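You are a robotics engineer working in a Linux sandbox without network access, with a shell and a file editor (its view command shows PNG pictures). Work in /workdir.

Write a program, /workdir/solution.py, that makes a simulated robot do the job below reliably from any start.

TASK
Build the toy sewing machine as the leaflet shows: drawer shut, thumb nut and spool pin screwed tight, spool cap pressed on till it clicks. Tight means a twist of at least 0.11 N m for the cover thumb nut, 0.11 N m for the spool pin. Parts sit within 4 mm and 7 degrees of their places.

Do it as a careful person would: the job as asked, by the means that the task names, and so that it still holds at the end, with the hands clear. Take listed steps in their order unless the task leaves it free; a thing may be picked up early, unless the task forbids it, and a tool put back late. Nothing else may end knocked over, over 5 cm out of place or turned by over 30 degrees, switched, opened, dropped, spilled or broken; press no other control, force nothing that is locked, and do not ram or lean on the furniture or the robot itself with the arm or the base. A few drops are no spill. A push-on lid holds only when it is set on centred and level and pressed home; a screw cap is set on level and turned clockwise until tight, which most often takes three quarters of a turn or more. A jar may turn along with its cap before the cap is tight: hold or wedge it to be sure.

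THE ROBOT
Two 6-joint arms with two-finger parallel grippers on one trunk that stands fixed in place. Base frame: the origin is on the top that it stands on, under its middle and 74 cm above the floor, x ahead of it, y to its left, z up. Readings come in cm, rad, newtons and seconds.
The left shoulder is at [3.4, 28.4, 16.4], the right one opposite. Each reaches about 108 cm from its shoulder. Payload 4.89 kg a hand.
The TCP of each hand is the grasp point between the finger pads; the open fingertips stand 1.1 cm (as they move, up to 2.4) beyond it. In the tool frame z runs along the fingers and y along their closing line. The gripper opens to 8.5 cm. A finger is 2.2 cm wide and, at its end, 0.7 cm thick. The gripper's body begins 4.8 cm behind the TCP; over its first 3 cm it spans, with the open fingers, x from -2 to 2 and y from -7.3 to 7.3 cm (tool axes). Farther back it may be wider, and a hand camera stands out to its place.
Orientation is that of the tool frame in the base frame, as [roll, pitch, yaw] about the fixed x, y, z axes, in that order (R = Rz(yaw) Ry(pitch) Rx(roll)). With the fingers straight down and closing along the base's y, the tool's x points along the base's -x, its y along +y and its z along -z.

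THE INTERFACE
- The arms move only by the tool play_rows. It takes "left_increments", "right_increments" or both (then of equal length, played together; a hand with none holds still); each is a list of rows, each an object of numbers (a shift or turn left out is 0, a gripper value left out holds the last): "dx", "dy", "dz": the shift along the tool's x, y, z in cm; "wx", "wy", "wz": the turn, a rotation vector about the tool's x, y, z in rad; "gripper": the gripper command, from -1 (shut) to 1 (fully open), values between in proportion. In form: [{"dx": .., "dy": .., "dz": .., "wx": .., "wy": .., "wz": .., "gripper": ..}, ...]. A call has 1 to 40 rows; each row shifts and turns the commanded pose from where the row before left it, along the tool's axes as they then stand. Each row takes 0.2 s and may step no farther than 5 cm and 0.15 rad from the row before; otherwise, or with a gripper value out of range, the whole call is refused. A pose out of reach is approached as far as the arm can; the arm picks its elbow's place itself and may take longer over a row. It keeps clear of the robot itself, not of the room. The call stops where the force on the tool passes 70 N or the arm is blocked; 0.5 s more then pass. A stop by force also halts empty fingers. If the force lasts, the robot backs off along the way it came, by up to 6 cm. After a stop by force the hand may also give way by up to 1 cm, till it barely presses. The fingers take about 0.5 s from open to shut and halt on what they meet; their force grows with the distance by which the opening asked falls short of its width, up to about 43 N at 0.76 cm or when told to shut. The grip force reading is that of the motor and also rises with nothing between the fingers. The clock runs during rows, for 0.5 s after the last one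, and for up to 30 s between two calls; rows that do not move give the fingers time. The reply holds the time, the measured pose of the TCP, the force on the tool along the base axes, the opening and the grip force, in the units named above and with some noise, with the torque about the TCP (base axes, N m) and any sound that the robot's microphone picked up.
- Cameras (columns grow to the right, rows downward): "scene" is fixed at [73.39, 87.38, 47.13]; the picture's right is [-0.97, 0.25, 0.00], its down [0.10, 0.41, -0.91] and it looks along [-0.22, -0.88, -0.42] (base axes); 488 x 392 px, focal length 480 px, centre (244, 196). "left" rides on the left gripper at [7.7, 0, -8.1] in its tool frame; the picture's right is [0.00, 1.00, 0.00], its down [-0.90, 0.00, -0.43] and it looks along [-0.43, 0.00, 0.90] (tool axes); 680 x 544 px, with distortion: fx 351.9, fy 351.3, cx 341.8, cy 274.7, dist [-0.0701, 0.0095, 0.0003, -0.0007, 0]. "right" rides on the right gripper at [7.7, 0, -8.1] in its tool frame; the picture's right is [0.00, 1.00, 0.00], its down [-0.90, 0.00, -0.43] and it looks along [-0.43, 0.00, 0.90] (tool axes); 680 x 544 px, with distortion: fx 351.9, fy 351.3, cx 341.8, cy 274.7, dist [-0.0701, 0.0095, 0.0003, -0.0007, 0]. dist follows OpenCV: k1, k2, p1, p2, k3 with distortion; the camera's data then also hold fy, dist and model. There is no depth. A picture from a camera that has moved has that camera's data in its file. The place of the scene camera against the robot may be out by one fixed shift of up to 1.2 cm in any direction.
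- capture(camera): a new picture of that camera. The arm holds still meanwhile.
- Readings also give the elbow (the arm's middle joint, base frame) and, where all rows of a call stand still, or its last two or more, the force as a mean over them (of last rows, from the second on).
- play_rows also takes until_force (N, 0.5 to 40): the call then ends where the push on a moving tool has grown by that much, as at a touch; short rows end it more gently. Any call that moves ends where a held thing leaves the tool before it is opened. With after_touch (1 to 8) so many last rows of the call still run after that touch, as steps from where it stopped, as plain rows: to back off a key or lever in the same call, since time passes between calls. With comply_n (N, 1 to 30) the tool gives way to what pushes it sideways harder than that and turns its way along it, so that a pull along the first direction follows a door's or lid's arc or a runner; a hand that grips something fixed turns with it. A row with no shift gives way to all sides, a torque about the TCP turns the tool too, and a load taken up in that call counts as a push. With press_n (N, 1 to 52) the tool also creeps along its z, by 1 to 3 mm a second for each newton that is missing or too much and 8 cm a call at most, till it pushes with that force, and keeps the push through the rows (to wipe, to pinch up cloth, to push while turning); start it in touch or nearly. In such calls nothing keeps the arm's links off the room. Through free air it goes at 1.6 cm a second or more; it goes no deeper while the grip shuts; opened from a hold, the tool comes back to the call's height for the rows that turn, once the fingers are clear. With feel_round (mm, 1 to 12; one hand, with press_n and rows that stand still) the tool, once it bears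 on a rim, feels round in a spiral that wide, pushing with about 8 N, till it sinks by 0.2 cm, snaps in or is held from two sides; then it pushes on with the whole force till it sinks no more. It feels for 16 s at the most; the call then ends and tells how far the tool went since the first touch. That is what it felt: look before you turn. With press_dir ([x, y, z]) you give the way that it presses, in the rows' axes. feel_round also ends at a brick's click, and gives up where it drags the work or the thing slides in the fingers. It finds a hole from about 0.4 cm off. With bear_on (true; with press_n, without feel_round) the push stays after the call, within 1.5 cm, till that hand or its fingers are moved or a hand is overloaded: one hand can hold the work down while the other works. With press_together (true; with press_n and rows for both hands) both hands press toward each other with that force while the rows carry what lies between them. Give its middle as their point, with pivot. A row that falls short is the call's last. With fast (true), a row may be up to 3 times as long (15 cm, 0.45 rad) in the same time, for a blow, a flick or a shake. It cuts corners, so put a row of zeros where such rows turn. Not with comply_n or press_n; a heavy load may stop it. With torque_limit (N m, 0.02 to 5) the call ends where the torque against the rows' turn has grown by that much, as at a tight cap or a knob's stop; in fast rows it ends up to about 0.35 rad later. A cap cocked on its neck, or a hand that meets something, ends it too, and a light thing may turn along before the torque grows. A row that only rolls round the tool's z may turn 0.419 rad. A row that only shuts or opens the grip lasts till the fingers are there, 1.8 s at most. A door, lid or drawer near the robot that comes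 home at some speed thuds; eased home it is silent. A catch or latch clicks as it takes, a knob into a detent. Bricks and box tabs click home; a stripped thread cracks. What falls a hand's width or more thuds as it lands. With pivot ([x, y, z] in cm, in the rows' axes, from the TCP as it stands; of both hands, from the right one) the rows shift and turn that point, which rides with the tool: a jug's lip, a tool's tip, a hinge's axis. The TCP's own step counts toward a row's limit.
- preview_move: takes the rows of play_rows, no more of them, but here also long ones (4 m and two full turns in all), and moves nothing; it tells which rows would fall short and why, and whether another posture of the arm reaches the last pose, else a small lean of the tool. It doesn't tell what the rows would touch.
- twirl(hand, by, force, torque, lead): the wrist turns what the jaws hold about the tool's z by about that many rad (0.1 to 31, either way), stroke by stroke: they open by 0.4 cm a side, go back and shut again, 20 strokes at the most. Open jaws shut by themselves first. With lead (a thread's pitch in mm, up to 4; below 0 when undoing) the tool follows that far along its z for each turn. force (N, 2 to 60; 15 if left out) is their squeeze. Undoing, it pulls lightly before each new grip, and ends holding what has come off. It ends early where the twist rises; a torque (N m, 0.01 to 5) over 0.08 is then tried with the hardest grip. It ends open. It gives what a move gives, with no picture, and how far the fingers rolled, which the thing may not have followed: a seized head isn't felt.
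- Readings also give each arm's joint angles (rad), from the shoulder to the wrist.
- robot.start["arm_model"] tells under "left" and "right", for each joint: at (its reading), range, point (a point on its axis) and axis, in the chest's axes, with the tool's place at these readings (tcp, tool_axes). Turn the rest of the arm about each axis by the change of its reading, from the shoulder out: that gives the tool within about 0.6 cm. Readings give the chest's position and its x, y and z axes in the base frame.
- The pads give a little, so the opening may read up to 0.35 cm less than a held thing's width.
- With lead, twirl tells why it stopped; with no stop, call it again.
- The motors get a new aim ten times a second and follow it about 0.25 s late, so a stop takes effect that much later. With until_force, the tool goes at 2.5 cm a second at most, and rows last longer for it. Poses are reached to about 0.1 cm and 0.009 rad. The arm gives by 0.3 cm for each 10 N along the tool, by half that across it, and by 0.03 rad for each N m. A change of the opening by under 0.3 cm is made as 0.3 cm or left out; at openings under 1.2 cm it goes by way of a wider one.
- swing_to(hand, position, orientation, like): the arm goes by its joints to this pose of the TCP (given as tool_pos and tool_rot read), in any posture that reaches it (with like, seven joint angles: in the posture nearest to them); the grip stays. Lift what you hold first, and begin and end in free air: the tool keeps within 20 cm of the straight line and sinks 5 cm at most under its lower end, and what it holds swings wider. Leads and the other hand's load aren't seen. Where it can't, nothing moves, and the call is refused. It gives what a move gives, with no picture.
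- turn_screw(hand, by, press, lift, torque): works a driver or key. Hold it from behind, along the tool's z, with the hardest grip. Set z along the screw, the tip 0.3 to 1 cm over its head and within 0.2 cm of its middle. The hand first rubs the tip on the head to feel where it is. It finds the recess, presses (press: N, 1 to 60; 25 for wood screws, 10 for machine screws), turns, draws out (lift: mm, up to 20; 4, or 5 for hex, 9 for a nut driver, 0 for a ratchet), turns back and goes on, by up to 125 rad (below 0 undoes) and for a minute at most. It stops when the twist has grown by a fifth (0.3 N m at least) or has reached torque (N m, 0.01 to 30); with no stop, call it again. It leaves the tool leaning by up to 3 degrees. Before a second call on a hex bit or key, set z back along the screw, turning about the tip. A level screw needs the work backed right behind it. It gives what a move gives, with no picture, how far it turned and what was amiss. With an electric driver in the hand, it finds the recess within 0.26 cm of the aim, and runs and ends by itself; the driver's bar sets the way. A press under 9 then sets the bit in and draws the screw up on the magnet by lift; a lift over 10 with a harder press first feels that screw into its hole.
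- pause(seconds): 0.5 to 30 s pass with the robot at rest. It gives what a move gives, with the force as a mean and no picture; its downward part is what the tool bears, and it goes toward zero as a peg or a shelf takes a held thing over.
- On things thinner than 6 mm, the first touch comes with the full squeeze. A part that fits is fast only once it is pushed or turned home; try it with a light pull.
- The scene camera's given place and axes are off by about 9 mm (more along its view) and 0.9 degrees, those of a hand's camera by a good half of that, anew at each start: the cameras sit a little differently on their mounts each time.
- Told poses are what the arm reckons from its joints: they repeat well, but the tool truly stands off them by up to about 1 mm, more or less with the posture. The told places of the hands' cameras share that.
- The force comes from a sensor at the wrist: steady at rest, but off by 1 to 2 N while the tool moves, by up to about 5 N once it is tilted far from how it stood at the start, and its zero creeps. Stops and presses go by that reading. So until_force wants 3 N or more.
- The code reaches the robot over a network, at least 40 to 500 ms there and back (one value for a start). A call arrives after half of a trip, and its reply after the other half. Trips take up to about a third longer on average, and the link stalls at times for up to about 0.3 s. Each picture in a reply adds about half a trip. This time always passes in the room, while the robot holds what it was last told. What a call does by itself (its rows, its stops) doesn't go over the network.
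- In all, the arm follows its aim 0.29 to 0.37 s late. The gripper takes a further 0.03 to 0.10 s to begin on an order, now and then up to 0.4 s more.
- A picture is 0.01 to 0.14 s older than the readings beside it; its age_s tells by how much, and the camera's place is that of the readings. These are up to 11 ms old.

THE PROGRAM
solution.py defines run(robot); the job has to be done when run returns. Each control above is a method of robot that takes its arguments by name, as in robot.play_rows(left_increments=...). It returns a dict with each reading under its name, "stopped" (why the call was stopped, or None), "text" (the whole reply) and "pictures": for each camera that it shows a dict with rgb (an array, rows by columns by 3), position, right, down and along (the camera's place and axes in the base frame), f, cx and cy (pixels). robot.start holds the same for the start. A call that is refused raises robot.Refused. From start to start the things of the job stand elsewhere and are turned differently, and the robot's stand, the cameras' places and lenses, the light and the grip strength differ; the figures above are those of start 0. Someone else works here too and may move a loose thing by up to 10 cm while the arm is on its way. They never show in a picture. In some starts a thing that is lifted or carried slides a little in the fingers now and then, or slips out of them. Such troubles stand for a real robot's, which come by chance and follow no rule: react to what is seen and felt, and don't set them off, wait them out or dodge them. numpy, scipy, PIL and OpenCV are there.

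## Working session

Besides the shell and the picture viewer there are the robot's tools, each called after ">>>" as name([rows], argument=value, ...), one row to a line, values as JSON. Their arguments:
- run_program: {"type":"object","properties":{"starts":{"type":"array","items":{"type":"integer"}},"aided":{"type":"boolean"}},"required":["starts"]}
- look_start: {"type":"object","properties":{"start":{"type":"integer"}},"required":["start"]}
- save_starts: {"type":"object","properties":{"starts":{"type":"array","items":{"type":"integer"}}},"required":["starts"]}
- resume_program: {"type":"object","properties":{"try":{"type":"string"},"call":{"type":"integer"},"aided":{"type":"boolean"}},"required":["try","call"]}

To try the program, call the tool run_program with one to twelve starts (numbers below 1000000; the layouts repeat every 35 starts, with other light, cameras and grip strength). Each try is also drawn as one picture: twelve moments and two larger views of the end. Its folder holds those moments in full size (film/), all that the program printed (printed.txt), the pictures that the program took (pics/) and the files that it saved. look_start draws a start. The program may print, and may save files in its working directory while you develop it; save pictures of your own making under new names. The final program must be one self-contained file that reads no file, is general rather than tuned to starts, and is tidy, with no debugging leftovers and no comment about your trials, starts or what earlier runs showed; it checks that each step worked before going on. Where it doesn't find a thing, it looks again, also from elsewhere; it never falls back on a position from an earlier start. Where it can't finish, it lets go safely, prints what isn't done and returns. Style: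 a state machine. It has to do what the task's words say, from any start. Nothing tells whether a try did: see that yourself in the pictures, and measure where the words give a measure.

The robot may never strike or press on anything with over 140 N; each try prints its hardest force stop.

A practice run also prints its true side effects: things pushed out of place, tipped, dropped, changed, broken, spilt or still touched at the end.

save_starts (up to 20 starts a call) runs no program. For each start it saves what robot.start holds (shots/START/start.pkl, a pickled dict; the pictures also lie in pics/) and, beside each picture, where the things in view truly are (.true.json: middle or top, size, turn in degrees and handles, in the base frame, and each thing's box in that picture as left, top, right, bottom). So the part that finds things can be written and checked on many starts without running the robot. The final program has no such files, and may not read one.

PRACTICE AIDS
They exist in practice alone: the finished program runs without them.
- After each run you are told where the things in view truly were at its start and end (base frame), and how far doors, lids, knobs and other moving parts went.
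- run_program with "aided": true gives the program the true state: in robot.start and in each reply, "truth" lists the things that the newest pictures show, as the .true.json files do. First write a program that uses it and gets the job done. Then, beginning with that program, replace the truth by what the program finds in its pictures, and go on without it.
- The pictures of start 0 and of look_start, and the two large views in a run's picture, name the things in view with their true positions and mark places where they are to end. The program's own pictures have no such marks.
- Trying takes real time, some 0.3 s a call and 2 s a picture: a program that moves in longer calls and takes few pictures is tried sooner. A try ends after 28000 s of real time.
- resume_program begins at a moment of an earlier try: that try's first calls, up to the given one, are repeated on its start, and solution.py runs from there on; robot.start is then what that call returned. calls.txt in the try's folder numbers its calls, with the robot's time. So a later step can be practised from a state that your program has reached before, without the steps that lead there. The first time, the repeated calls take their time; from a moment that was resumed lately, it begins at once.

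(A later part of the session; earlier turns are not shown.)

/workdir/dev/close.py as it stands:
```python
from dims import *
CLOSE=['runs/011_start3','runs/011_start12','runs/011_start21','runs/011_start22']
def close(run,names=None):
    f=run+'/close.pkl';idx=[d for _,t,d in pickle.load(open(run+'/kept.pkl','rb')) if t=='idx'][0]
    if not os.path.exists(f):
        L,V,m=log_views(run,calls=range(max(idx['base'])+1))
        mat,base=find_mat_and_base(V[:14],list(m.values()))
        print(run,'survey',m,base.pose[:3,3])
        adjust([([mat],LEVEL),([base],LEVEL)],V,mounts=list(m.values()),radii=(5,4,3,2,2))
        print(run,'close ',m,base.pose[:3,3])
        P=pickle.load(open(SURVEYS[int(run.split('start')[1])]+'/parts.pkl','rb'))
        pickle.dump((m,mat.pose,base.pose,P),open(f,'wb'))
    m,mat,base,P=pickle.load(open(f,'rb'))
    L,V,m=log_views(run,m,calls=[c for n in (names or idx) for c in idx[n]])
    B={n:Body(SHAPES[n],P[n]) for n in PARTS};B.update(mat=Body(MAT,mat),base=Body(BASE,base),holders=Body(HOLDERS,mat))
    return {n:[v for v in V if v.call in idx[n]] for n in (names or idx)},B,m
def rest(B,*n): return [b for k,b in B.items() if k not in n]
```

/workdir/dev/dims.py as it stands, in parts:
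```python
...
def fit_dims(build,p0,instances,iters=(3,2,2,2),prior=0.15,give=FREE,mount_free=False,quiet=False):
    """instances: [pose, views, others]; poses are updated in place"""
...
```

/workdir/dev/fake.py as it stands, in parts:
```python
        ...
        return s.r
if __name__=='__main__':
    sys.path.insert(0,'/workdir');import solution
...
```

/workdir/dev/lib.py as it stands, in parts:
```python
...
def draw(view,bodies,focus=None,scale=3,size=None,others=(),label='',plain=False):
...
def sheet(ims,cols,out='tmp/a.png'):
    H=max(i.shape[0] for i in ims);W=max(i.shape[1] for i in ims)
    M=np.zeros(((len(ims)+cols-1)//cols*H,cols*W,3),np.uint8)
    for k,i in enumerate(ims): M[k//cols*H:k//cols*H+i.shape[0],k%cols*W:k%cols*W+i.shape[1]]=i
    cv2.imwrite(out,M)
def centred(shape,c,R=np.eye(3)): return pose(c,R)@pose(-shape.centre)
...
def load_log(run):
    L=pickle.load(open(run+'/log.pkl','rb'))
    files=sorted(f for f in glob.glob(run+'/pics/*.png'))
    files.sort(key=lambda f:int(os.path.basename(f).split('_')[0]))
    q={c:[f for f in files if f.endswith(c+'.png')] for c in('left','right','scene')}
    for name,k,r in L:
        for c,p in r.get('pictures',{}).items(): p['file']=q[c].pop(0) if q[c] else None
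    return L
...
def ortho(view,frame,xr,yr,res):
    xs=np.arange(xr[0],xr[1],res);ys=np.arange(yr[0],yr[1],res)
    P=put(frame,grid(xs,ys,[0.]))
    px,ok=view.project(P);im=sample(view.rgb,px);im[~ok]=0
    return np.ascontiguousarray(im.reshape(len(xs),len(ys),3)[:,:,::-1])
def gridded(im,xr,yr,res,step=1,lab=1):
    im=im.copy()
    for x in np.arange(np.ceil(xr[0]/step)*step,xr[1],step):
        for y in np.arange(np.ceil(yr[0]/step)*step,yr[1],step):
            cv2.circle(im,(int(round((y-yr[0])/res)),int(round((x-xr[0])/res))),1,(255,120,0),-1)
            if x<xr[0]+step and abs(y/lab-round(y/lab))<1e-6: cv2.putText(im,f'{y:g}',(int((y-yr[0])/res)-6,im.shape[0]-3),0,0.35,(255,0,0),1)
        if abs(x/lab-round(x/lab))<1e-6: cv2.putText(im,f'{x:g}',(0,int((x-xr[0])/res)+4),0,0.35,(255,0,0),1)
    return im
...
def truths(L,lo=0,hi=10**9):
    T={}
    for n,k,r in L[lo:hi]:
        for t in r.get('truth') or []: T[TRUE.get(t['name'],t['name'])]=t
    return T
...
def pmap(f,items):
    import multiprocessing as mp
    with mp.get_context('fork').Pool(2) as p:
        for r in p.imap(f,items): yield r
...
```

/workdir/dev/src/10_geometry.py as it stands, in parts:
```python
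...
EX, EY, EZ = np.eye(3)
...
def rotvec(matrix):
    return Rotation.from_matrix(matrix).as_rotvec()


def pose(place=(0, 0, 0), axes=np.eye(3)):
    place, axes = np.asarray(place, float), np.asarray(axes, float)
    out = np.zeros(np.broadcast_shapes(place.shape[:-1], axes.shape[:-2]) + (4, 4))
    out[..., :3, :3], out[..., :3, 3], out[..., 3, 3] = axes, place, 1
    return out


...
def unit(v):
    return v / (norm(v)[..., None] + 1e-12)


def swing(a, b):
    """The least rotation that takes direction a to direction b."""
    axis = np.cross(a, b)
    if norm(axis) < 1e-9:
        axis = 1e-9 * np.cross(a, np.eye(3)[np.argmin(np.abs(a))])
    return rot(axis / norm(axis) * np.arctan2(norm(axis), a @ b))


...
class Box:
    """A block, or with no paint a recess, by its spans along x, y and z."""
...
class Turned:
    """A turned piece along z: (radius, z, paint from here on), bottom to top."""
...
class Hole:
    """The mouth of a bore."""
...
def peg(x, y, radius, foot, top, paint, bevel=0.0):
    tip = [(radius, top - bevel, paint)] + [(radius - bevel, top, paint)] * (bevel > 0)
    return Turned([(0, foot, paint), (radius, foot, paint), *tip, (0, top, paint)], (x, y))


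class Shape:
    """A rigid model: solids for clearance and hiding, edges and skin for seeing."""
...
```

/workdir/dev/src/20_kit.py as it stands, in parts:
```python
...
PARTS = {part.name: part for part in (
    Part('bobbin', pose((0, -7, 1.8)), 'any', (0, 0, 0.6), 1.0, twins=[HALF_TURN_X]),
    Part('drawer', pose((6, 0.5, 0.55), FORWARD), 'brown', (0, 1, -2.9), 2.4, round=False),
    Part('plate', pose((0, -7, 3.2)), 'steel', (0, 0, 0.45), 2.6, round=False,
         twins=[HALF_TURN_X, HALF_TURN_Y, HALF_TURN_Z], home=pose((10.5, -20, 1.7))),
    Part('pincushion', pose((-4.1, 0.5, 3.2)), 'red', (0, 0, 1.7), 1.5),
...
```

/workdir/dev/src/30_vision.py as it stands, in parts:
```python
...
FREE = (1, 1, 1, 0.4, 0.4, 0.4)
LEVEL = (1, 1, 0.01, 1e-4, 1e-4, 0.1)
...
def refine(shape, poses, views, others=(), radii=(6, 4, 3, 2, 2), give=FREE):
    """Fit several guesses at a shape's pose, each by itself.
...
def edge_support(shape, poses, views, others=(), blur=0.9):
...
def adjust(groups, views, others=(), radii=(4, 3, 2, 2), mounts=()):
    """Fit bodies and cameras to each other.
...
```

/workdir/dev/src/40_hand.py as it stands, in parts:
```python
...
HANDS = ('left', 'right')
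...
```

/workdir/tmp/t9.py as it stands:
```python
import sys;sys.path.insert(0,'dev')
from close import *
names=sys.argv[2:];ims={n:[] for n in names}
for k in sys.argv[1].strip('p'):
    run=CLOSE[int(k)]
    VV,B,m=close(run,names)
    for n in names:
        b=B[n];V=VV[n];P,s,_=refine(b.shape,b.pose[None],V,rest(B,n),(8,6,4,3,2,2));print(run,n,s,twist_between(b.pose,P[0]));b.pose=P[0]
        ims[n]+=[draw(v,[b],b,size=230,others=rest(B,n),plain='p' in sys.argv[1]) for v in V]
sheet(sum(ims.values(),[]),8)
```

View /workdir/tmp/a.png

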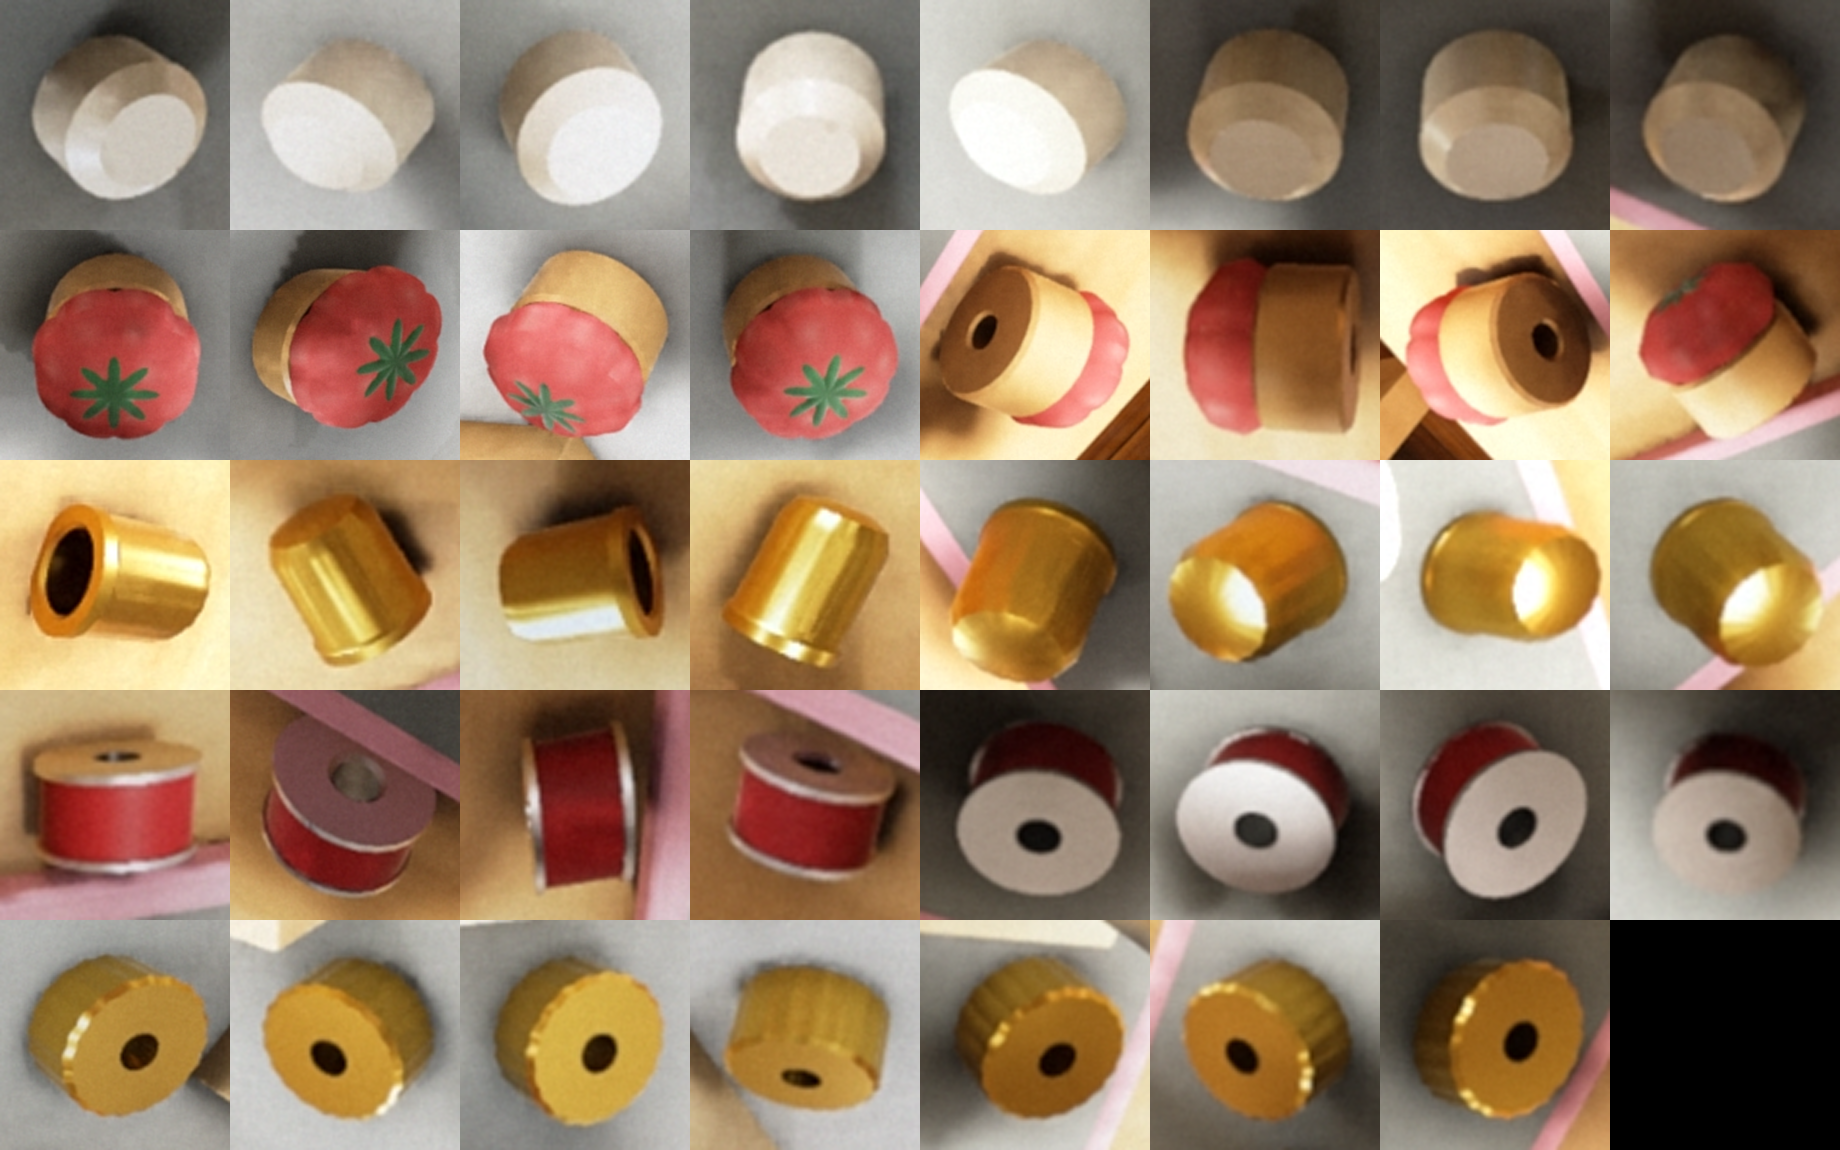

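```bash
cd /workdir && python3 tmp/t9.py 03p knob pin spool drawer pillar
```

```text
runs/011_start3 knob [0.427] [-0.023 -0.049 -0.022 -0.001 -0.039 -0.014]
runs/011_start3 pin [0.517] [ 0.021 -0.002  0.116  0.007 -0.031  0.02 ]
runs/011_start3 spool [0.455] [-0.027  0.016  0.032 -0.002 -0.011 -0.007]
runs/011_start3 drawer [0.41] [-0.049  0.062 -0.032  0.011  0.02  -0.002]
runs/011_start3 pillar [0.597] [-0.022 -0.004 -0.008  0.011  0.004  0.   ]
runs/011_start22 knob [0.468] [-0.038 -0.025  0.091  0.    -0.017 -0.001]
runs/011_start22 pin [0.459] [-0.018  0.029  0.152  0.021 -0.012 -0.002]
runs/011_start22 spool [0.492] [-0.028 -0.023 -0.008 -0.002  0.005  0.   ]
runs/011_start22 drawer [0.413] [-0.021  0.018  0.183  0.005  0.023  0.003]
runs/011_start22 pillar [0.491] [ 0.005  0.017  0.054 -0.001  0.003  0.006]
```

View /workdir/tmp/a.png

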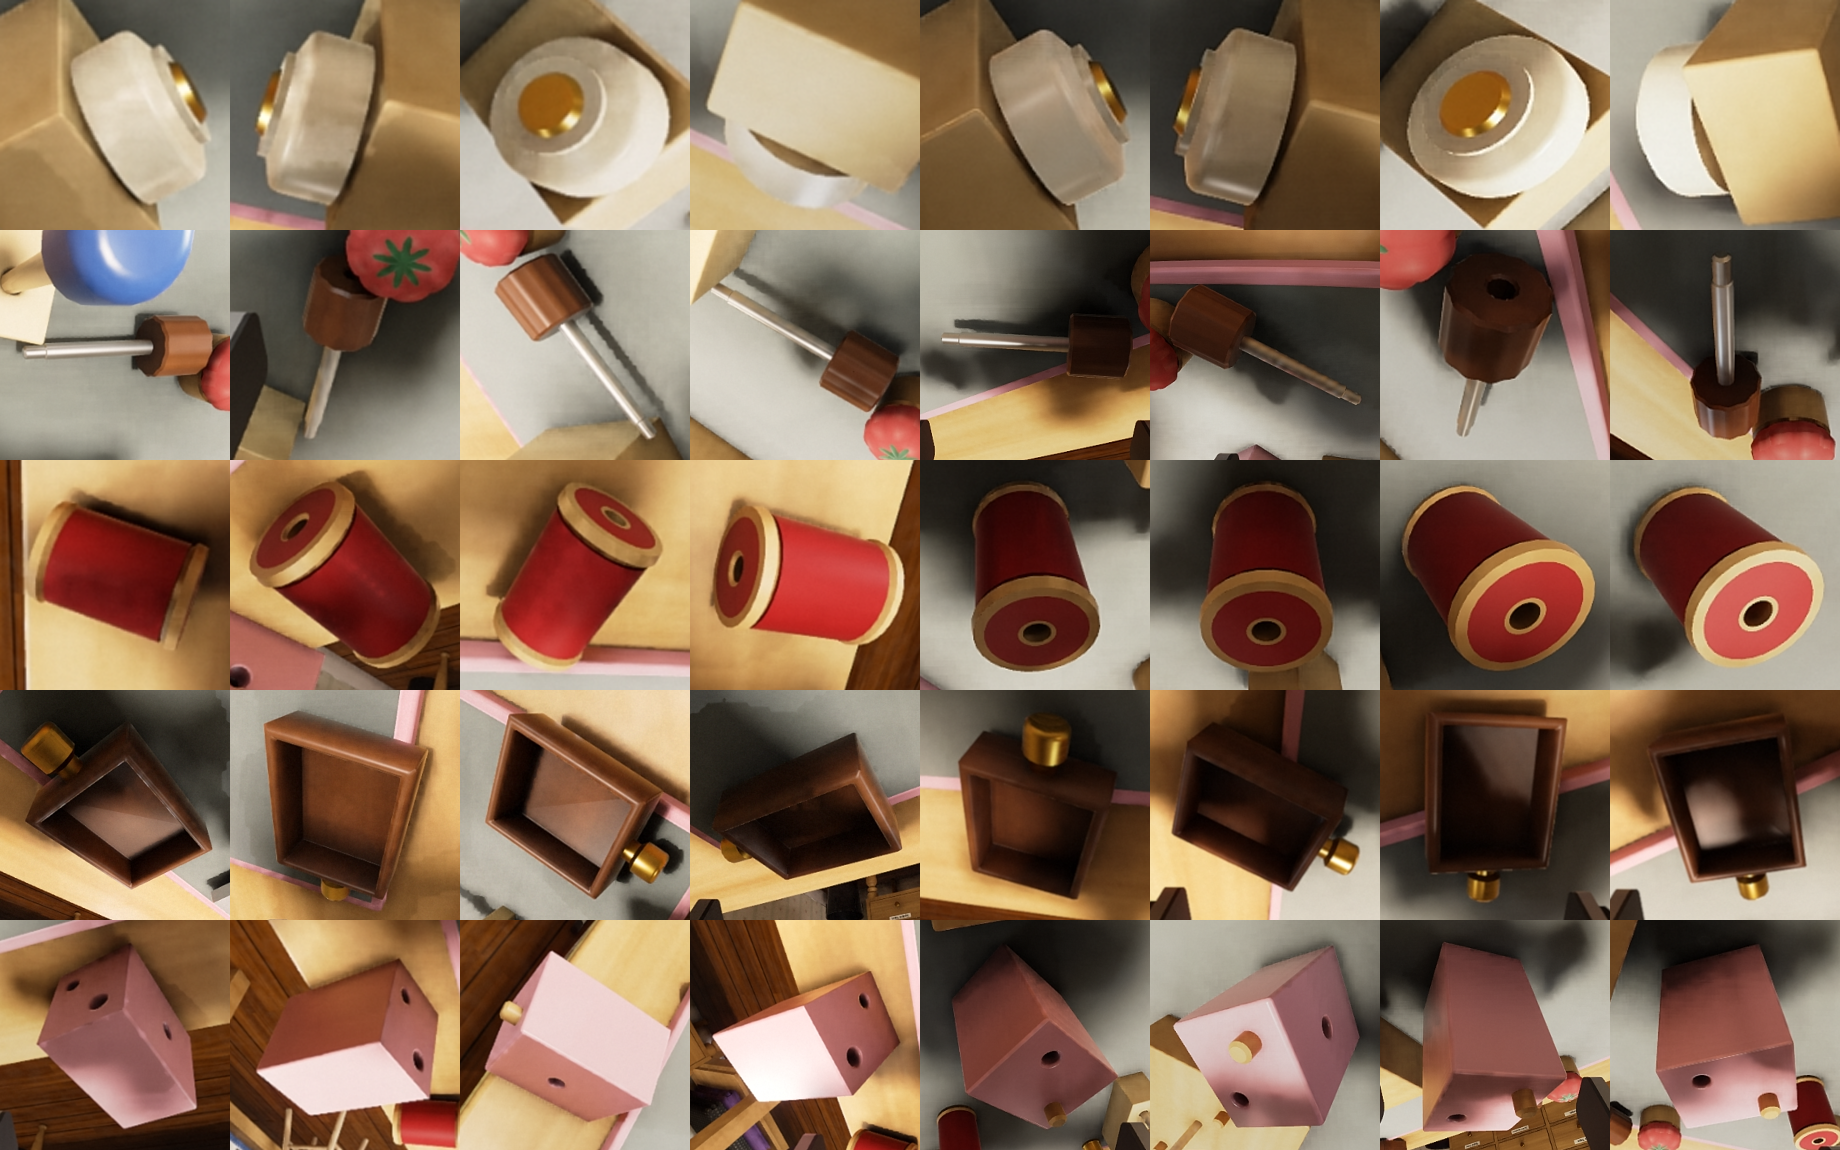

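```bash
cd /workdir && cat > tmp/t10.py <<'E'
import sys;sys.path.insert(0,'dev')
from close import *
VV,B,m=close(CLOSE[1],['base']);b=B['base']
sheet([draw(v,[b],b,size=620,others=rest(B,'base'),label=str(v.pose[:3,3]-b.centre)) for v in VV['base'][:6]],3)
E
python3 tmp/t10.py
```

```text
(no output)
```

View /workdir/tmp/a.png

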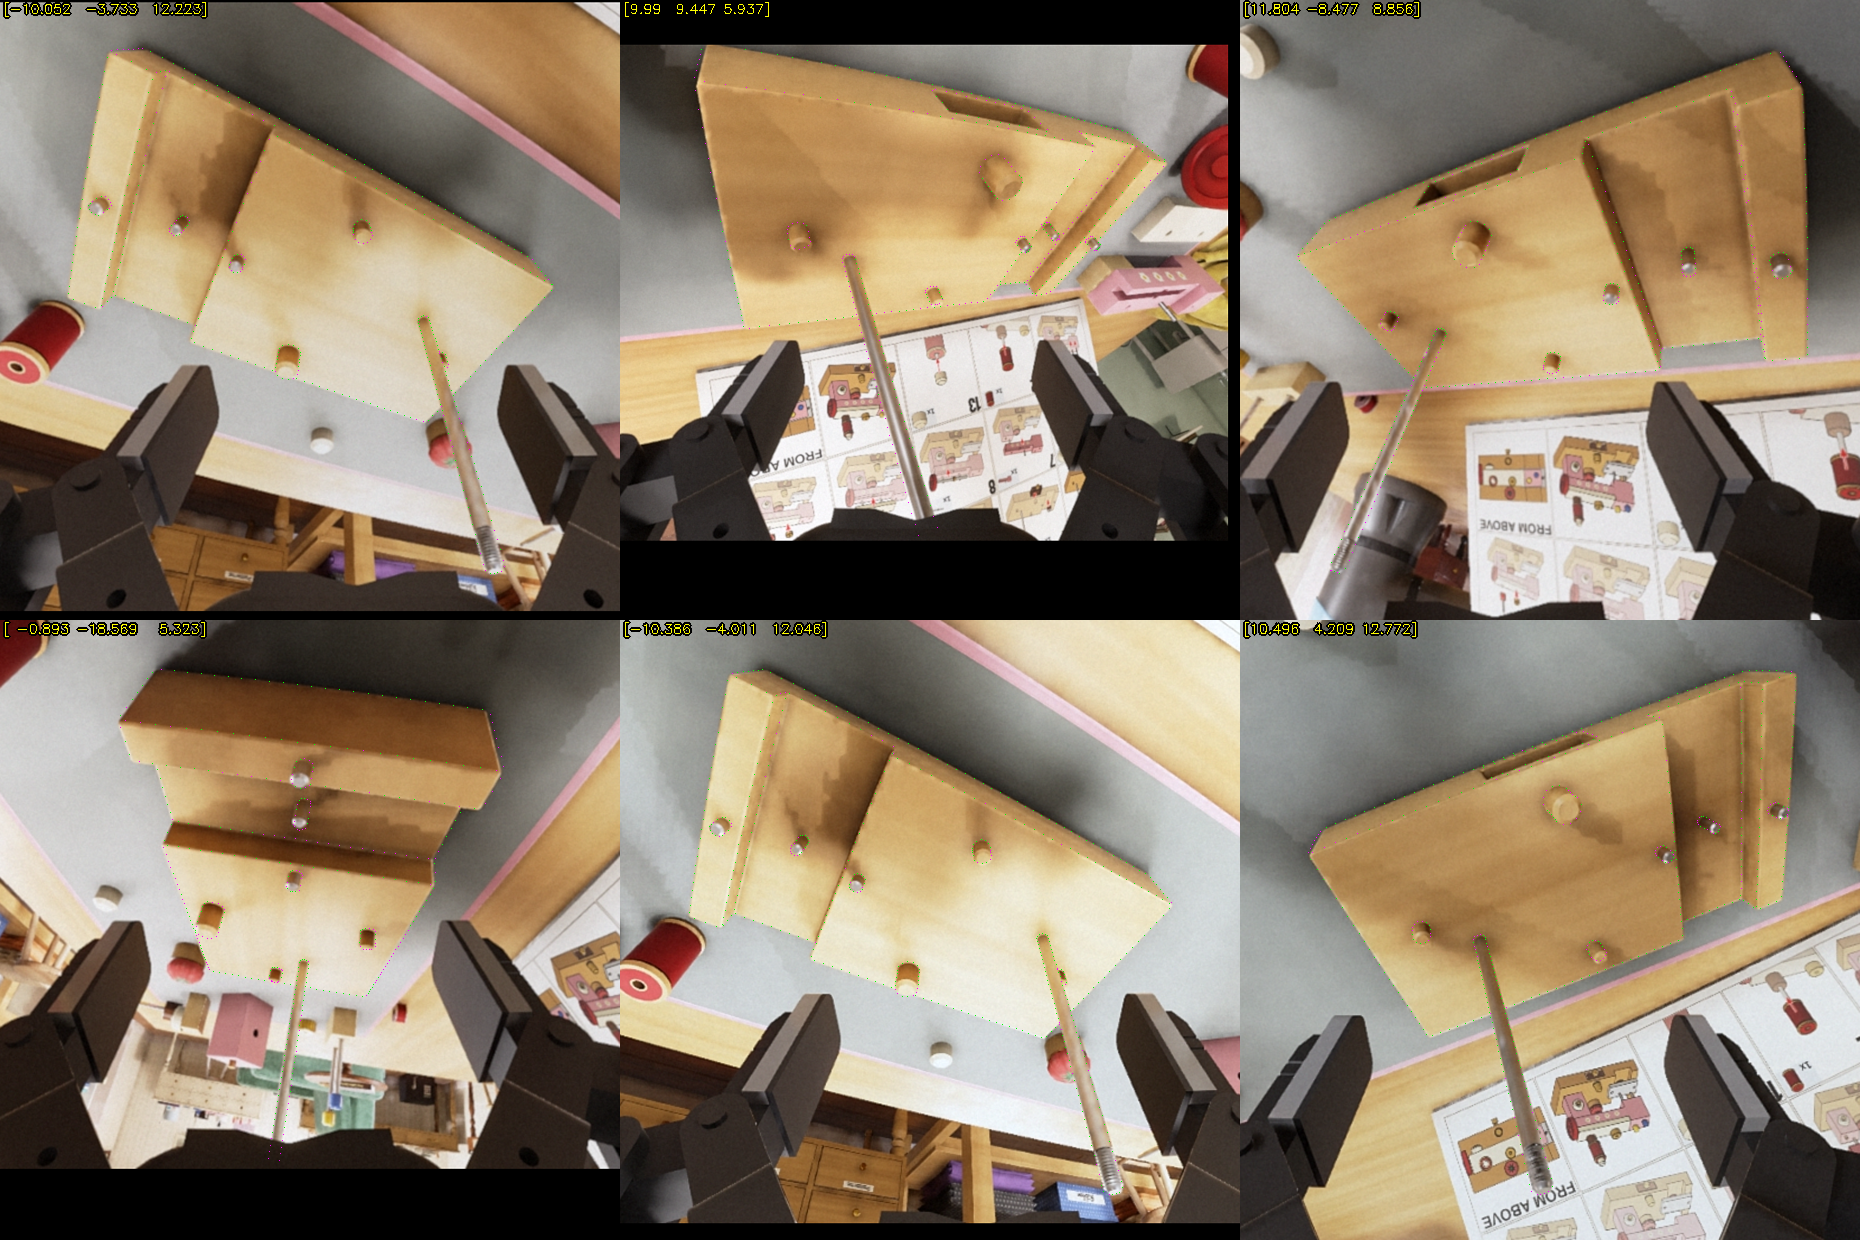

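```bash
cd /workdir && cat > dev/t_bundle.py <<'E'
import sys;sys.path.insert(0,'dev')
from close import *
def one(run):
    VV,B,m=close(run)
    for n in PARTS: B[n].pose=refine(B[n].shape,B[n].pose[None],VV[n],rest(B,n),(8,6,4,3,2,2))[0][0]
    V=sum(VV.values(),[])
    adjust([([B['mat'],B['holders']],FREE)]+[([B[n]],FREE) for n in ['base',*PARTS]],V,mounts=list(m.values()),radii=(4,3,2,2))
    pickle.dump((m,B['mat'].pose,B['base'].pose,{n:B[n].pose for n in PARTS}),open(run+'/close.pkl','wb'))
    pickle.dump({v.call:v.trim for v in V},open(run+'/trims.pkl','wb'))
    out=[run,m,B['base'].pose[:3,3],rotvec(B['base'].pose[:3,:3]),B['mat'].pose[:3,3]]
    for h in HANDS:
        T=np.array([v.trim for v in V if v.hand==h])*[1,1,1,100,100,100];out+=['\n',h,T.mean(0),T.std(0)]
    return out
for r in pmap(one,CLOSE): print(*r)
E
sed -i "s|^    B={n:Body(SHAPES|    if os.path.exists(run+'/trims.pkl'):\n        tr=pickle.load(open(run+'/trims.pkl','rb'))\n        for v in V: v.trim=tr[v.call]\n    B={n:Body(SHAPES|" dev/close.py; time python3 dev/t_bundle.py
```

```text
multiprocessing.pool.RemoteTraceback: 
"""
Traceback (most recent call last):
  File "/workdir/dev/t_bundle.py", line 5, in one
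    for n in PARTS: B[n].pose=refine(B[n].shape,B[n].pose[None],VV[n],rest(B,n),(8,6,4,3,2,2))[0][0]
                                                                ~~^^^
KeyError: 'bobbin'
"""

The above exception was the direct cause of the following exception:

Traceback (most recent call last):
  File "/workdir/dev/t_bundle.py", line 14, in <module>
    for r in pmap(one,CLOSE): print(*r)
             ~~~~^^^^^^^^^^^
  File "/workdir/dev/lib.py", line 78, in pmap
    for r in p.imap(f,items): yield r
             ~~~~~~^^^^^^^^^
KeyError: 'bobbin'

real	0m3.172s
user	0m4.960s
sys	0m0.718s
```

```bash
cd /workdir && sed -i "s|idx\[n\]|idx.get(n,[])|g" dev/close.py && sed -i "s|VV\[n\]|VV.get(n,[])|" dev/t_bundle.py && time python3 dev/t_bundle.py; python3 - <<'E'
import pickle,glob
for run in sorted(glob.glob('/workdir/runs/011_*')): print({k:len(v) for k,v in [d for _,t,d in pickle.load(open(run+'/kept.pkl','rb')) if t=='idx'][0].items() if len(v)!=4})
E
```

```text
runs/011_start3 {'left': array([ 0.133, -0.461, -0.399,  0.004,  0.007,  0.003]), 'right': array([ 0.125, -0.231,  0.275,  0.005,  0.004, -0.007])} [45.513 -4.973  1.133] [-0.001 -0.001 -0.   ] [49.007 -4.981  0.003] 
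 left [-0.007  0.006 -0.001 -0.001  0.01  -0.   ] [0.018 0.015 0.02  0.027 0.034 0.03 ] 
 right [ 0.008 -0.007  0.001  0.009 -0.002 -0.004] [0.025 0.019 0.02  0.039 0.047 0.043]
runs/011_start12 {'left': array([ 0.076,  0.712,  0.062,  0.004, -0.001,  0.001]), 'right': array([ 0.07 ,  0.031, -0.143, -0.003, -0.004,  0.003])} [45.491  0.027  1.121] [-0.    -0.    -0.001] [48.98   0.004 -0.013] 
 left [-0.006  0.009 -0.002  0.009  0.002  0.002] [0.019 0.019 0.019 0.028 0.028 0.032] 
 right [ 0.007 -0.011  0.002  0.001 -0.004  0.001] [0.026 0.024 0.019 0.031 0.029 0.041]
runs/011_start21 {'left': array([ 0.464, -0.068, -0.108, -0.006,  0.004,  0.003]), 'right': array([ 0.155,  0.078, -0.228,  0.004,  0.   , -0.003])} [45.509 10.011  1.128] [-0.001 -0.     0.   ] [49.016 10.01  -0.003] 
 left [-0.002  0.014 -0.001  0.021 -0.001 -0.002] [0.016 0.013 0.019 0.035 0.029 0.031] 
 right [ 0.005 -0.026  0.002 -0.013  0.005 -0.005] [0.025 0.014 0.022 0.042 0.031 0.037]
runs/011_start22 {'left': array([-0.04 , -0.222,  0.599,  0.007, -0.003, -0.004]), 'right': array([ 0.104, -0.035, -1.093,  0.002, -0.003, -0.001])} [45.477 -5.01   1.15 ] [-0.001  0.    -0.   ] [48.972 -5.016  0.008] 
 left [ 0.002  0.002 -0.001  0.003 -0.011  0.002] [0.015 0.018 0.025 0.025 0.033 0.032] 
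 right [-0.004 -0.003  0.001  0.011  0.006  0.004] [0.016 0.013 0.026 0.044 0.03  0.032]
{'base': 8}
{'base': 8, 'nut': 3, 'spool': 1}
{'base': 8}
{'base': 8}
real	0m28.671s
user	0m54.570s
sys	0m0.822s
```

```bash
cd /workdir && cat > dev/t_dims.py <<'E'
import sys;sys.path.insert(0,'dev')
from close import *
import inspect
def base(X=6,Y=11,H=3.3,F=1.9,z0=0.,y1=-9.35,y2=-4.65,s0=-2.05,s1=3.05,sz0=0.6,sz1=2.8,by=-7,br=.25,bt=3.2,p1=-10.1,p2=-3.9,pr=.3,pt=4.1,cx=-4.1,cy=.5,cr=.4,ct=4.2,tx=4.3,ty=.5,tr=.6,tt=4.9,qx=.8,qy=8.3,qr=.4,qt=4.1,rx=-1,ry=6,rr=.3,rt=15.6):
    return Shape(Box((-X,X),(-Y,Y),(z0,F),'wood'),Box((-X,X),(-Y,y1),(F,H),'wood'),Box((-X,X),(y2,Y),(F,H),'wood'),Box((0.2,X),(s0,s1),(sz0,sz1)),
    peg(0,by,br,F,bt,'steel',.08),peg(0,p1,pr,H,pt,'steel',.1),peg(0,p2,pr,H,pt,'steel',.1),peg(cx,cy,cr,H,ct,'wood',.1),peg(tx,ty,tr,H,tt,'wood',.1),peg(qx,qy,qr,H,qt,'wood',.1),peg(rx,ry,rr,H,rt,'steel',.08),step=0.31)
def T(*p,step=.21): return Shape(Turned([(r,z,c) for r,z,c in p]),step=step)
def bobbin(R=1,f=.13,r=.94,H=1.2,h=.3): return T((0,0,'dark'),(h,0,'steel'),(R,0,'steel'),(R,f,'steel'),(r,f,'red'),(r,H-f,'steel'),(R,H-f,'steel'),(R,H,'steel'),(h,H,'dark'),(0,H,''))
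def cap(R=.9,a=1.1,r=.6,H=1.4): return T((0,0,'cream'),(R,0,'cream'),(R,a,'steel'),(r,H,'cream'),(0,H,''))
def thimble(h=.67,R=.97,f=.25,r=.88,a=1.9,r2=.88,t=.5,H=2.2): return T((0,0,'dark'),(h,0,'brass'),(R,0,'brass'),(R,f,'brass'),(r,f+.02,'brass'),(r2,a,'brass'),(t,H,'yellow'),(0,H,''))
def pincushion(h=.46,R=1.55,f=1.45,r0=1.45,r1=1.63,z1=1.75,r2=1.65,z2=2.1,r3=1.4,z3=2.5,z4=2.8): return T((0,0,'dark'),(h,0,'wood'),(R,0,'wood'),(R,f,'red'),(r0,f+.02,'red'),(r1,z1,'red'),(r2,z2,'red'),(r3,z3,'red'),(.8,z4,'red'),(0,z4+.05,''))
def nut(R=1.2,H=1.4,h=.33,b=.1): return T((0,0,'dark'),(h,0,'brass'),(R,0,'brass'),(R,H-b,'brass'),(R-b,H,'yellow'),(h,H,'dark'),(0,H,''))
def pin(h=.33,R=1.25,a=2.1,r=.3,b=6.7,r2=.25,H=7.4): return T((0,0,'dark'),(h,0,'brown'),(R,0,'brown'),(R,a,'brown'),(r,a,'steel'),(r,b,'steel'),(r2,b+.05,'steel'),(r2,H,'steel'),(0,H,''))
def spool(h=.36,i=.5,l=1.2,R=1.5,b=.12,f=.4,r=1.4,H=4.4): return T((0,0,'dark'),(h,0,'wood'),(i,0,'red'),(l,0,'wood'),(R-b,0,'wood'),(R,b,'wood'),(R,f,'wood'),(r,f,'red'),(r,H-f,'wood'),(R,H-f,'wood'),(R,H-b,'wood'),(R-b,H,'wood'),(l,H,'red'),(i,H,'wood'),(h,H,'dark'),(0,H,''))
def knob(R=1.4,a=1.0,R2=1.2,b=1.2,r=.85,c=1.38,q=.5,H=1.5): return T((0,0,'cream'),(R,0,'cream'),(R,a,'cream'),(R2,b,'cream'),(r,b+.02,'cream'),(r,c,'cream'),(q,c,'brass'),(q-.05,H,'brass'),(0,H,''))
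def shaft(L=-12.6,r=.4,c0=-7.65,c1=-6.85,cr=.7,R=2.8,b0=.15,b1=.15,H=1.4): return T((0,L,'steel'),(r,L,'steel'),(r,c0,'brass'),(cr,c0,'brass'),(cr,c1,'brass'),(r,c1,'steel'),(r,0,'red'),(R-b0,0,'red'),(R,b0,'red'),(R,H-b1,'red'),(R-b1,H,'red'),(0,H,''),step=.3)
def needle_bar(L=-8.4,r=.3,R=.7,a=1.25,t=.45,H=1.48): return T((0,L,'steel'),(r,L,'steel'),(r,0,'blue'),(R,0,'blue'),(R,a,'blue'),(t,H,'blue'),(0,H+.02,''))
def presser_bar(L=-9.8,r=.3,R=.7,a=1.25,t=.45,H=1.48): return needle_bar(L,r,R,a,t,H)
def drawer(X=2.45,H=2,D=5.8,x=2.15,f=.3,d0=.3,d1=5.5,ky=1,r=.33,a=.7,R=.65,L=1.7):
    return Shape(Box((-X,X),(0,H),(-D,0),'brown'),Box((-x,x),(f,H),(-d1,-d0)),Turned([(0,0,'brass'),(r,0,'brass'),(r,a,'brass'),(R,a,'brass'),(R,L-.15,'brass'),(R-.15,L,'brass'),(0,L,'')],(0,ky)),step=.3)
def plate(X=2.4,Y=3.8,H=.9,y=3.1,h=.36): return Shape(Box((-X,X),(-Y,Y),(0,H),'steel'),*[Hole((0,s*y,H),EZ,h) for s in(-1,1)],step=.3)
def cover(X=2.1,Y=7,H=1.4,x=-1,y0=-3,y1=3.5,h=.36): return Shape(Box((-X,X),(-Y,Y),(0,H),'steel'),*[Hole((x,y,H),EZ,h) for y in(y0,y1)],step=.33)
def pillar(X=2.1,Y=2.5,H=7,px=.8,py=1.3,pr=.4,pt=.8,hx=-1,hy=-1,h=.36,h2=.46,ky=0.,kz=3.5,k=.46):
    return Shape(Box((-X,X),(-Y,Y),(0,H),'pink'),peg(px,py,pr,H,H+pt,'wood',.1),Hole((hx,hy,H),EZ,h),Hole((hx,hy,0),-EZ,h),Hole((px,py,0),-EZ,h2),Hole((X,ky,kz),EX,k),step=.33)
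def arm(X=2.1,Y=9.5,y=-4.5,z0=-2,z1=4,H=2.6,g0=.34,g1=1.26,gy=-2.9,gz=1.4,c0=0.,c1=1.6,cy0=1.95,cy1=3.,sx=-1,sy=-.5,sr=.3,st=5.1,hx=-1,hy=6,h=.36,ax=-.7,ay=-5.75,bx=.7,by=-8.05,k=.36):
    return Shape(Box((-X,X),(-Y,y),(z0,z1),'pink'),Box((-X,X),(y,Y),(0,H),'pink'),Box((g0,g1),(gy,Y),(gz,H)),Box((c0,c1),(cy0,cy1),(1.1,H)),peg(sx,sy,sr,H,st,'steel',.08),Hole((hx,hy,H),EZ,h),Hole((ax,ay,z1),EZ,k),Hole((bx,by,z1),EZ,k),step=.33)
def one(name):
    f=globals()[name];n=name.replace('_',' ');p0={k:v.default for k,v in inspect.signature(f).parameters.items()}
    I=[]
    for run in CLOSE:
        VV,B,m=close(run,[n]);P=B[n].pose.copy()
        if n=='base': P[2,3]=1;P[:3,:3]=np.eye(3)
        if VV[n]: I.append([P,VV[n],rest(B,n)]+[LEVEL]*(n=='base'))
    print(n,len(I),end=': ');p,S=fit_dims(f,p0,I,iters=(5,4,3,2,2,2))
    print('   ',*[f'{edge_support(S,i[0][None],i[1],i[2])[0][0]:.2f} {i[0][:3,3]} {np.degrees(np.arccos(min(1,i[0][2,2]))):.1f};' for i in I],flush=True)
if __name__=='__main__':
  for _ in pmap(one,sys.argv[1:] or ['base']+[n.replace(' ','_') for n in PARTS]): pass
E
time python3 dev/t_dims.py
```

```text
bobbin 3: R 1>1.028(3)  f 0.13>0.094(7)  r 0.94>1.029(3)  H 1.2>1.153(12)  h 0.3>0.295(5)
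    0.52 [32.802 24.517  0.991] 90.1; 0.58 [38.379 29.543  1.036] 1.7; 0.60 [36.821 32.239  1.057] 2.8;
drawer 4: X 2.45>2.413(3)  H 2>1.983(9)  D 5.8>5.829(6)  x 2.15>2.141(4)  f 0.3>0.300(150)  d0 0.3>0.322(8)  d1 5.5>5.492(7)  ky 1>1.028(13)  r 0.33>0.311(29)  a 0.7>0.641(8)  R 0.65>0.699(6)  L 1.7>1.644(9)
    0.53 [ 61.489 -39.541   0.987] 89.8; 0.49 [ 55.629 -40.556   0.393] 99.3; 0.52 [ 59.296 -21.571   0.988] 90.1; 0.48 [ 61.479 -11.602   1.472] 76.9;
plate 4: X 2.4>2.397(2)  Y 3.8>3.809(2)  H 0.9>0.831(7)  y 3.1>3.106(4)  h 0.36>0.343(3)
    0.76 [ 59.525 -24.995   1.761] 0.3; 0.79 [ 59.488 -19.995   1.723] 0.0; 0.78 [59.537 -9.983  1.763] 0.3; 0.76 [ 59.494 -25.022   1.741] 0.2;
pincushion 4: h 0.46>0.527(22)  R 1.55>1.580(3)  f 1.45>1.559(8)  r0 1.45>1.537(5)  r1 1.63>1.681(5)  z1 1.75>1.900(21)  r2 1.65>1.601(14)  z2 2.1>2.339(40)  r3 1.4>1.541(21)  z3 2.5>2.458(24)  z4 2.8>3.003(15)
    0.52 [49.398 21.331  1.114] 0.5; 0.53 [54.708 15.804  1.086] 0.1; 0.50 [64.617 32.85   1.421] 84.9; 0.50 [60.783 12.612  1.097] 0.1;
thimble 4: h 0.67>0.659(52)  R 0.97>0.990(8)  f 0.25>0.376(36)  r 0.88>0.961(8)  a 1.9>1.909(23)  r2 0.88>0.893(6)  t 0.5>0.618(8)  H 2.2>2.115(15)
    0.35 [62.99  -5.837  0.863] 2.3; 0.40 [65.486 -2.326  0.837] 85.8; 0.41 [61.498 37.88   0.749] 1.2; 0.37 [41.199 31.105  0.78 ] 1.0;
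pillar 4: X 2.1>2.078(2)  Y 2.5>2.479(2)  H 7>6.975(8)  px 0.8>0.808(7)  py 1.3>1.302(7)  pr 0.4>0.379(5)  pt 0.8>0.842(11)  hx -1>-0.996(7)  hy -1>-0.997(7)  h 0.36>0.345(5)  h2 0.46>0.463(15)  ky 0>-0.005(24)  kz 3.5>3.749(34)  k 0.46>0.495(23)
    0.71 [65.572  5.118  2.506] 89.9; 0.63 [50.196 29.182  0.968] 0.2; 0.68 [63.05  14.926  1.001] 0.2; 0.64 [48.447 11.319  0.996] 0.2;
knob 4: R 1.4>1.402(3)  a 1>0.953(11)  R2 1.2>1.161(15)  b 1.2>1.184(6)  r 0.85>0.898(5)  c 1.38>1.372(5)  q 0.5>0.594(7)  H 1.5>1.501(8)
    0.62 [57.571 26.52   3.971] 92.8; 0.60 [57.583 31.502  3.952] 92.4; 0.61 [57.554 41.51   3.957] 92.7; 0.65 [57.527 26.5    3.962] 92.9;
arm 4: X 2.1>2.092(2)  Y 9.5>9.582(3)  y -4.5>-4.464(6)  z0 -2>-1.953(14)  z1 4>3.958(10)  H 2.6>2.530(8)  g0 0.34>0.349(4)  g1 1.26>1.260(4)  gy -2.9>-2.900(14)  gz 1.4>1.378(106)  c0 0>0.000(12)  c1 1.6>1.610(12)  cy0 1.95>2.037(19)  cy1 3>2.969(18)  sx -1>-1.005(7)  sy -0.5>-0.421(8)  sr 0.3>0.270(5)  st 5.1>5.086(16)  hx -1>-1.002(7)  hy 6>6.105(8)  h 0.36>0.340(5)  ax -0.7>-0.707(7)  ay -5.75>-5.796(7)  bx 0.7>0.692(7)  by -8.05>-8.096(7)  k 0.36>0.342(3)
    0.76 [ 30.85  -34.899   2.061] 12.1; 0.74 [ 37.93  -29.491   3.034] 0.2; 0.76 [ 38.492 -15.618   3.039] 0.1; 0.75 [ 43.68  -30.279   2.4  ] 8.1;
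shaft 4: L -12.6>-12.662(15)  r 0.4>0.399(2)  c0 -7.65>-7.762(13)  c1 -6.85>-6.960(14)  cr 0.7>0.719(6)  R 2.8>2.796(4)  b0 0.15>0.203(16)  b1 0.15>0.198(14)  H 1.4>1.404(13)
    0.64 [ 52.    -24.245   4.107] 90.0; 0.64 [ 51.977 -19.253   4.086] 90.0; 0.62 [52.022 -9.245  4.104] 90.1; 0.57 [ 66.993 -38.097   2.809] 83.7;
cover 4: X 2.1>2.088(2)  Y 7>6.995(3)  H 1.4>1.300(8)  x -1>-1.003(5)  y0 -3>-2.995(7)  y1 3.5>3.514(7)  h 0.36>0.350(3)
    0.78 [ 45.47  -32.998   1.057] 0.5; 0.81 [ 45.439 -28.013   1.05 ] 0.4; 0.75 [ 45.501 -18.015   1.061] 0.6; 0.83 [ 30.45  -37.538   0.098] 0.1;
nut 4: R 1.2>1.223(4)  H 1.4>1.338(9)  h 0.33>0.317(4)  b 0.1>0.092(5)
    0.65 [52.84  33.794  0.654] 28.9; 0.64 [42.807 34.216  1.038] 0.1; 0.61 [42.799 45.108  1.033] 0.6; 0.59 [64.13  26.011  0.684] 30.5;
pin 4: h 0.33>0.323(12)  R 1.25>1.235(3)  a 2.1>2.067(8)  r 0.3>0.289(2)  b 6.7>6.603(38)  r2 0.25>0.225(5)  H 7.4>7.364(13)
    0.55 [47.299 22.025  2.226] 90.4; 0.50 [59.757 36.804  2.204] 90.1; 0.51 [36.09  35.031  2.145] 89.7; 0.53 [62.251  9.936  2.216] 89.0;
needle bar 4: L -8.4>-8.400(150)  r 0.3>0.289(2)  R 0.7>0.678(3)  a 1.25>1.039(15)  t 0.45>0.527(26)  H 1.48>1.209(21)
    0.74 [39.    22.42   9.658] 0.1; 0.73 [39.008 27.416  9.647] 0.2; 0.73 [39.002 37.423  9.641] 0.1; 0.78 [38.981 22.39   9.693] 0.1;
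presser bar 4: L -9.8>-9.800(150)  r 0.3>0.292(2)  R 0.7>0.688(3)  a 1.25>1.259(33)  t 0.45>0.575(24)  H 1.48>1.405(34)
    0.64 [39.002 27.634 10.842] 0.1; 0.66 [39.004 32.626 10.843] 0.1; 0.55 [38.997 42.623 10.808] 0.1; 0.68 [38.975 27.609 10.872] 0.1;
base 4: X 6>5.993(1)  Y 11>10.992(1)  H 3.3>3.344(3)  F 1.9>1.994(5)  z0 0>0.086(7)  y1 -9.35>-9.335(3)  y2 -4.65>-4.675(3)  s0 -2.05>-2.027(22)  s1 3.05>3.052(14)  sz0 0.6>0.403(23)  sz1 2.8>2.701(13)  by -7>-7.019(7)  br 0.25>0.261(6)  bt 3.2>3.084(16)  p1 -10.1>-10.137(8)  p2 -3.9>-3.916(8)  pr 0.3>0.271(4)  pt 4.1>4.121(10)  cx -4.1>-4.112(7)  cy 0.5>0.494(8)  cr 0.4>0.375(6)  ct 4.2>4.395(20)  tx 4.3>4.309(5)  ty 0.5>0.494(6)  tr 0.6>0.597(4)  tt 4.9>4.831(16)  qx 0.8>0.801(7)  qy 8.3>8.315(8)  qr 0.4>0.376(6)  qt 4.1>4.303(20)  rx -1>-1.002(2)  ry 6>6.007(2)  rr 0.3>0.290(1)  rt 15.6>15.625(7)
    0.70 [45.509 -4.97   1.006] 0.0; 0.67 [45.49   0.03   0.987] 0.0; 0.68 [45.507 10.014  0.993] 0.0; 0.70 [45.479 -5.008  1.015] 0.0;
spool 4: h 0.36>0.330(4)  i 0.5>0.450(4)  l 1.2>1.240(2)  R 1.5>1.480(2)  b 0.12>-0.007(3)  f 0.4>0.417(4)  r 1.4>1.457(2)  H 4.4>4.336(6)
    0.51 [65.319 16.134  1.439] 89.8; 0.68 [ 56.587 -12.607   1.08 ] 0.2; 0.62 [57.565 53.374  1.363] 89.8; 0.71 [53.555 21.013  1.086] 0.3;
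cap 4: R 0.9>0.903(2)  a 1.1>1.106(11)  r 0.6>0.607(4)  H 1.4>1.421(13)
    0.64 [ 54.595 -11.873   1.034] 0.2; 0.69 [59.506  7.109  0.993] 0.2; 0.69 [60.435  0.619  1.009] 0.2; 0.64 [54.591 -8.3    1.036] 1.0;
real	0m24.711s
user	0m47.154s
sys	0m0.543s
```

```bash
cd /workdir && cat > tmp/t11.py <<'E'
import sys;sys.path.insert(0,'dev')
from close import *
ims=[]
for n,k,zr in (('thimble',1,(-.6,2.8)),('thimble',2,(-.6,2.8)),('pincushion',2,(-.3,3.3)),('bobbin',1,(-1,2.4))):
    VV,B,m=close(CLOSE[k],[n]);b=B[n];t=truths(load_log(CLOSE[k]))[n];print(t)
    P=b.pose.copy()
    if n=='thimble':
        z=P[:3,2]*([1,1,0] if k==1 else [0,0,1]);P=centred(b.shape,t['middle_cm'] if 'middle_cm' in t else t['middle'],swing(EZ,unit(z)))
    for v in VV[n]:
        s=unit(v.pose[:3,3]-b.centre);z=P[:3,2];u=unit(np.cross(z,s));F=pose(P[:3,3],np.array([z,u,np.cross(z,u)]).T)
        im=gridded(ortho(v,F,zr,(-2,2),0.01),zr,(-2,2),0.01,.2,1);cv2.putText(im,f'{np.degrees(np.arcsin(s@z)):.0f}',(30,20),0,.6,(0,0,0),2);ims.append(im)
sheet(ims,4)
E
python3 tmp/t11.py
```

```text
{'name': 'toy thimble', 'centre': [66.6, -2.4, 0.9], 'size': [1.9, 1.9, 2.2], 'yaw': 87.0, 'tilt': 89, 'foot_top_z': [-0.4, 2.3]}Traceback (most recent call last):
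  File "/workdir/tmp/t11.py", line 8, in <module>
    z=P[:3,2]*([1,1,0] if k==1 else [0,0,1]);P=centred(b.shape,t['middle_cm'] if 'middle_cm' in t else t['middle'],swing(EZ,unit(z)))
                                                                                                       ~^^^^^^^^^^
KeyError: 'middle'
```

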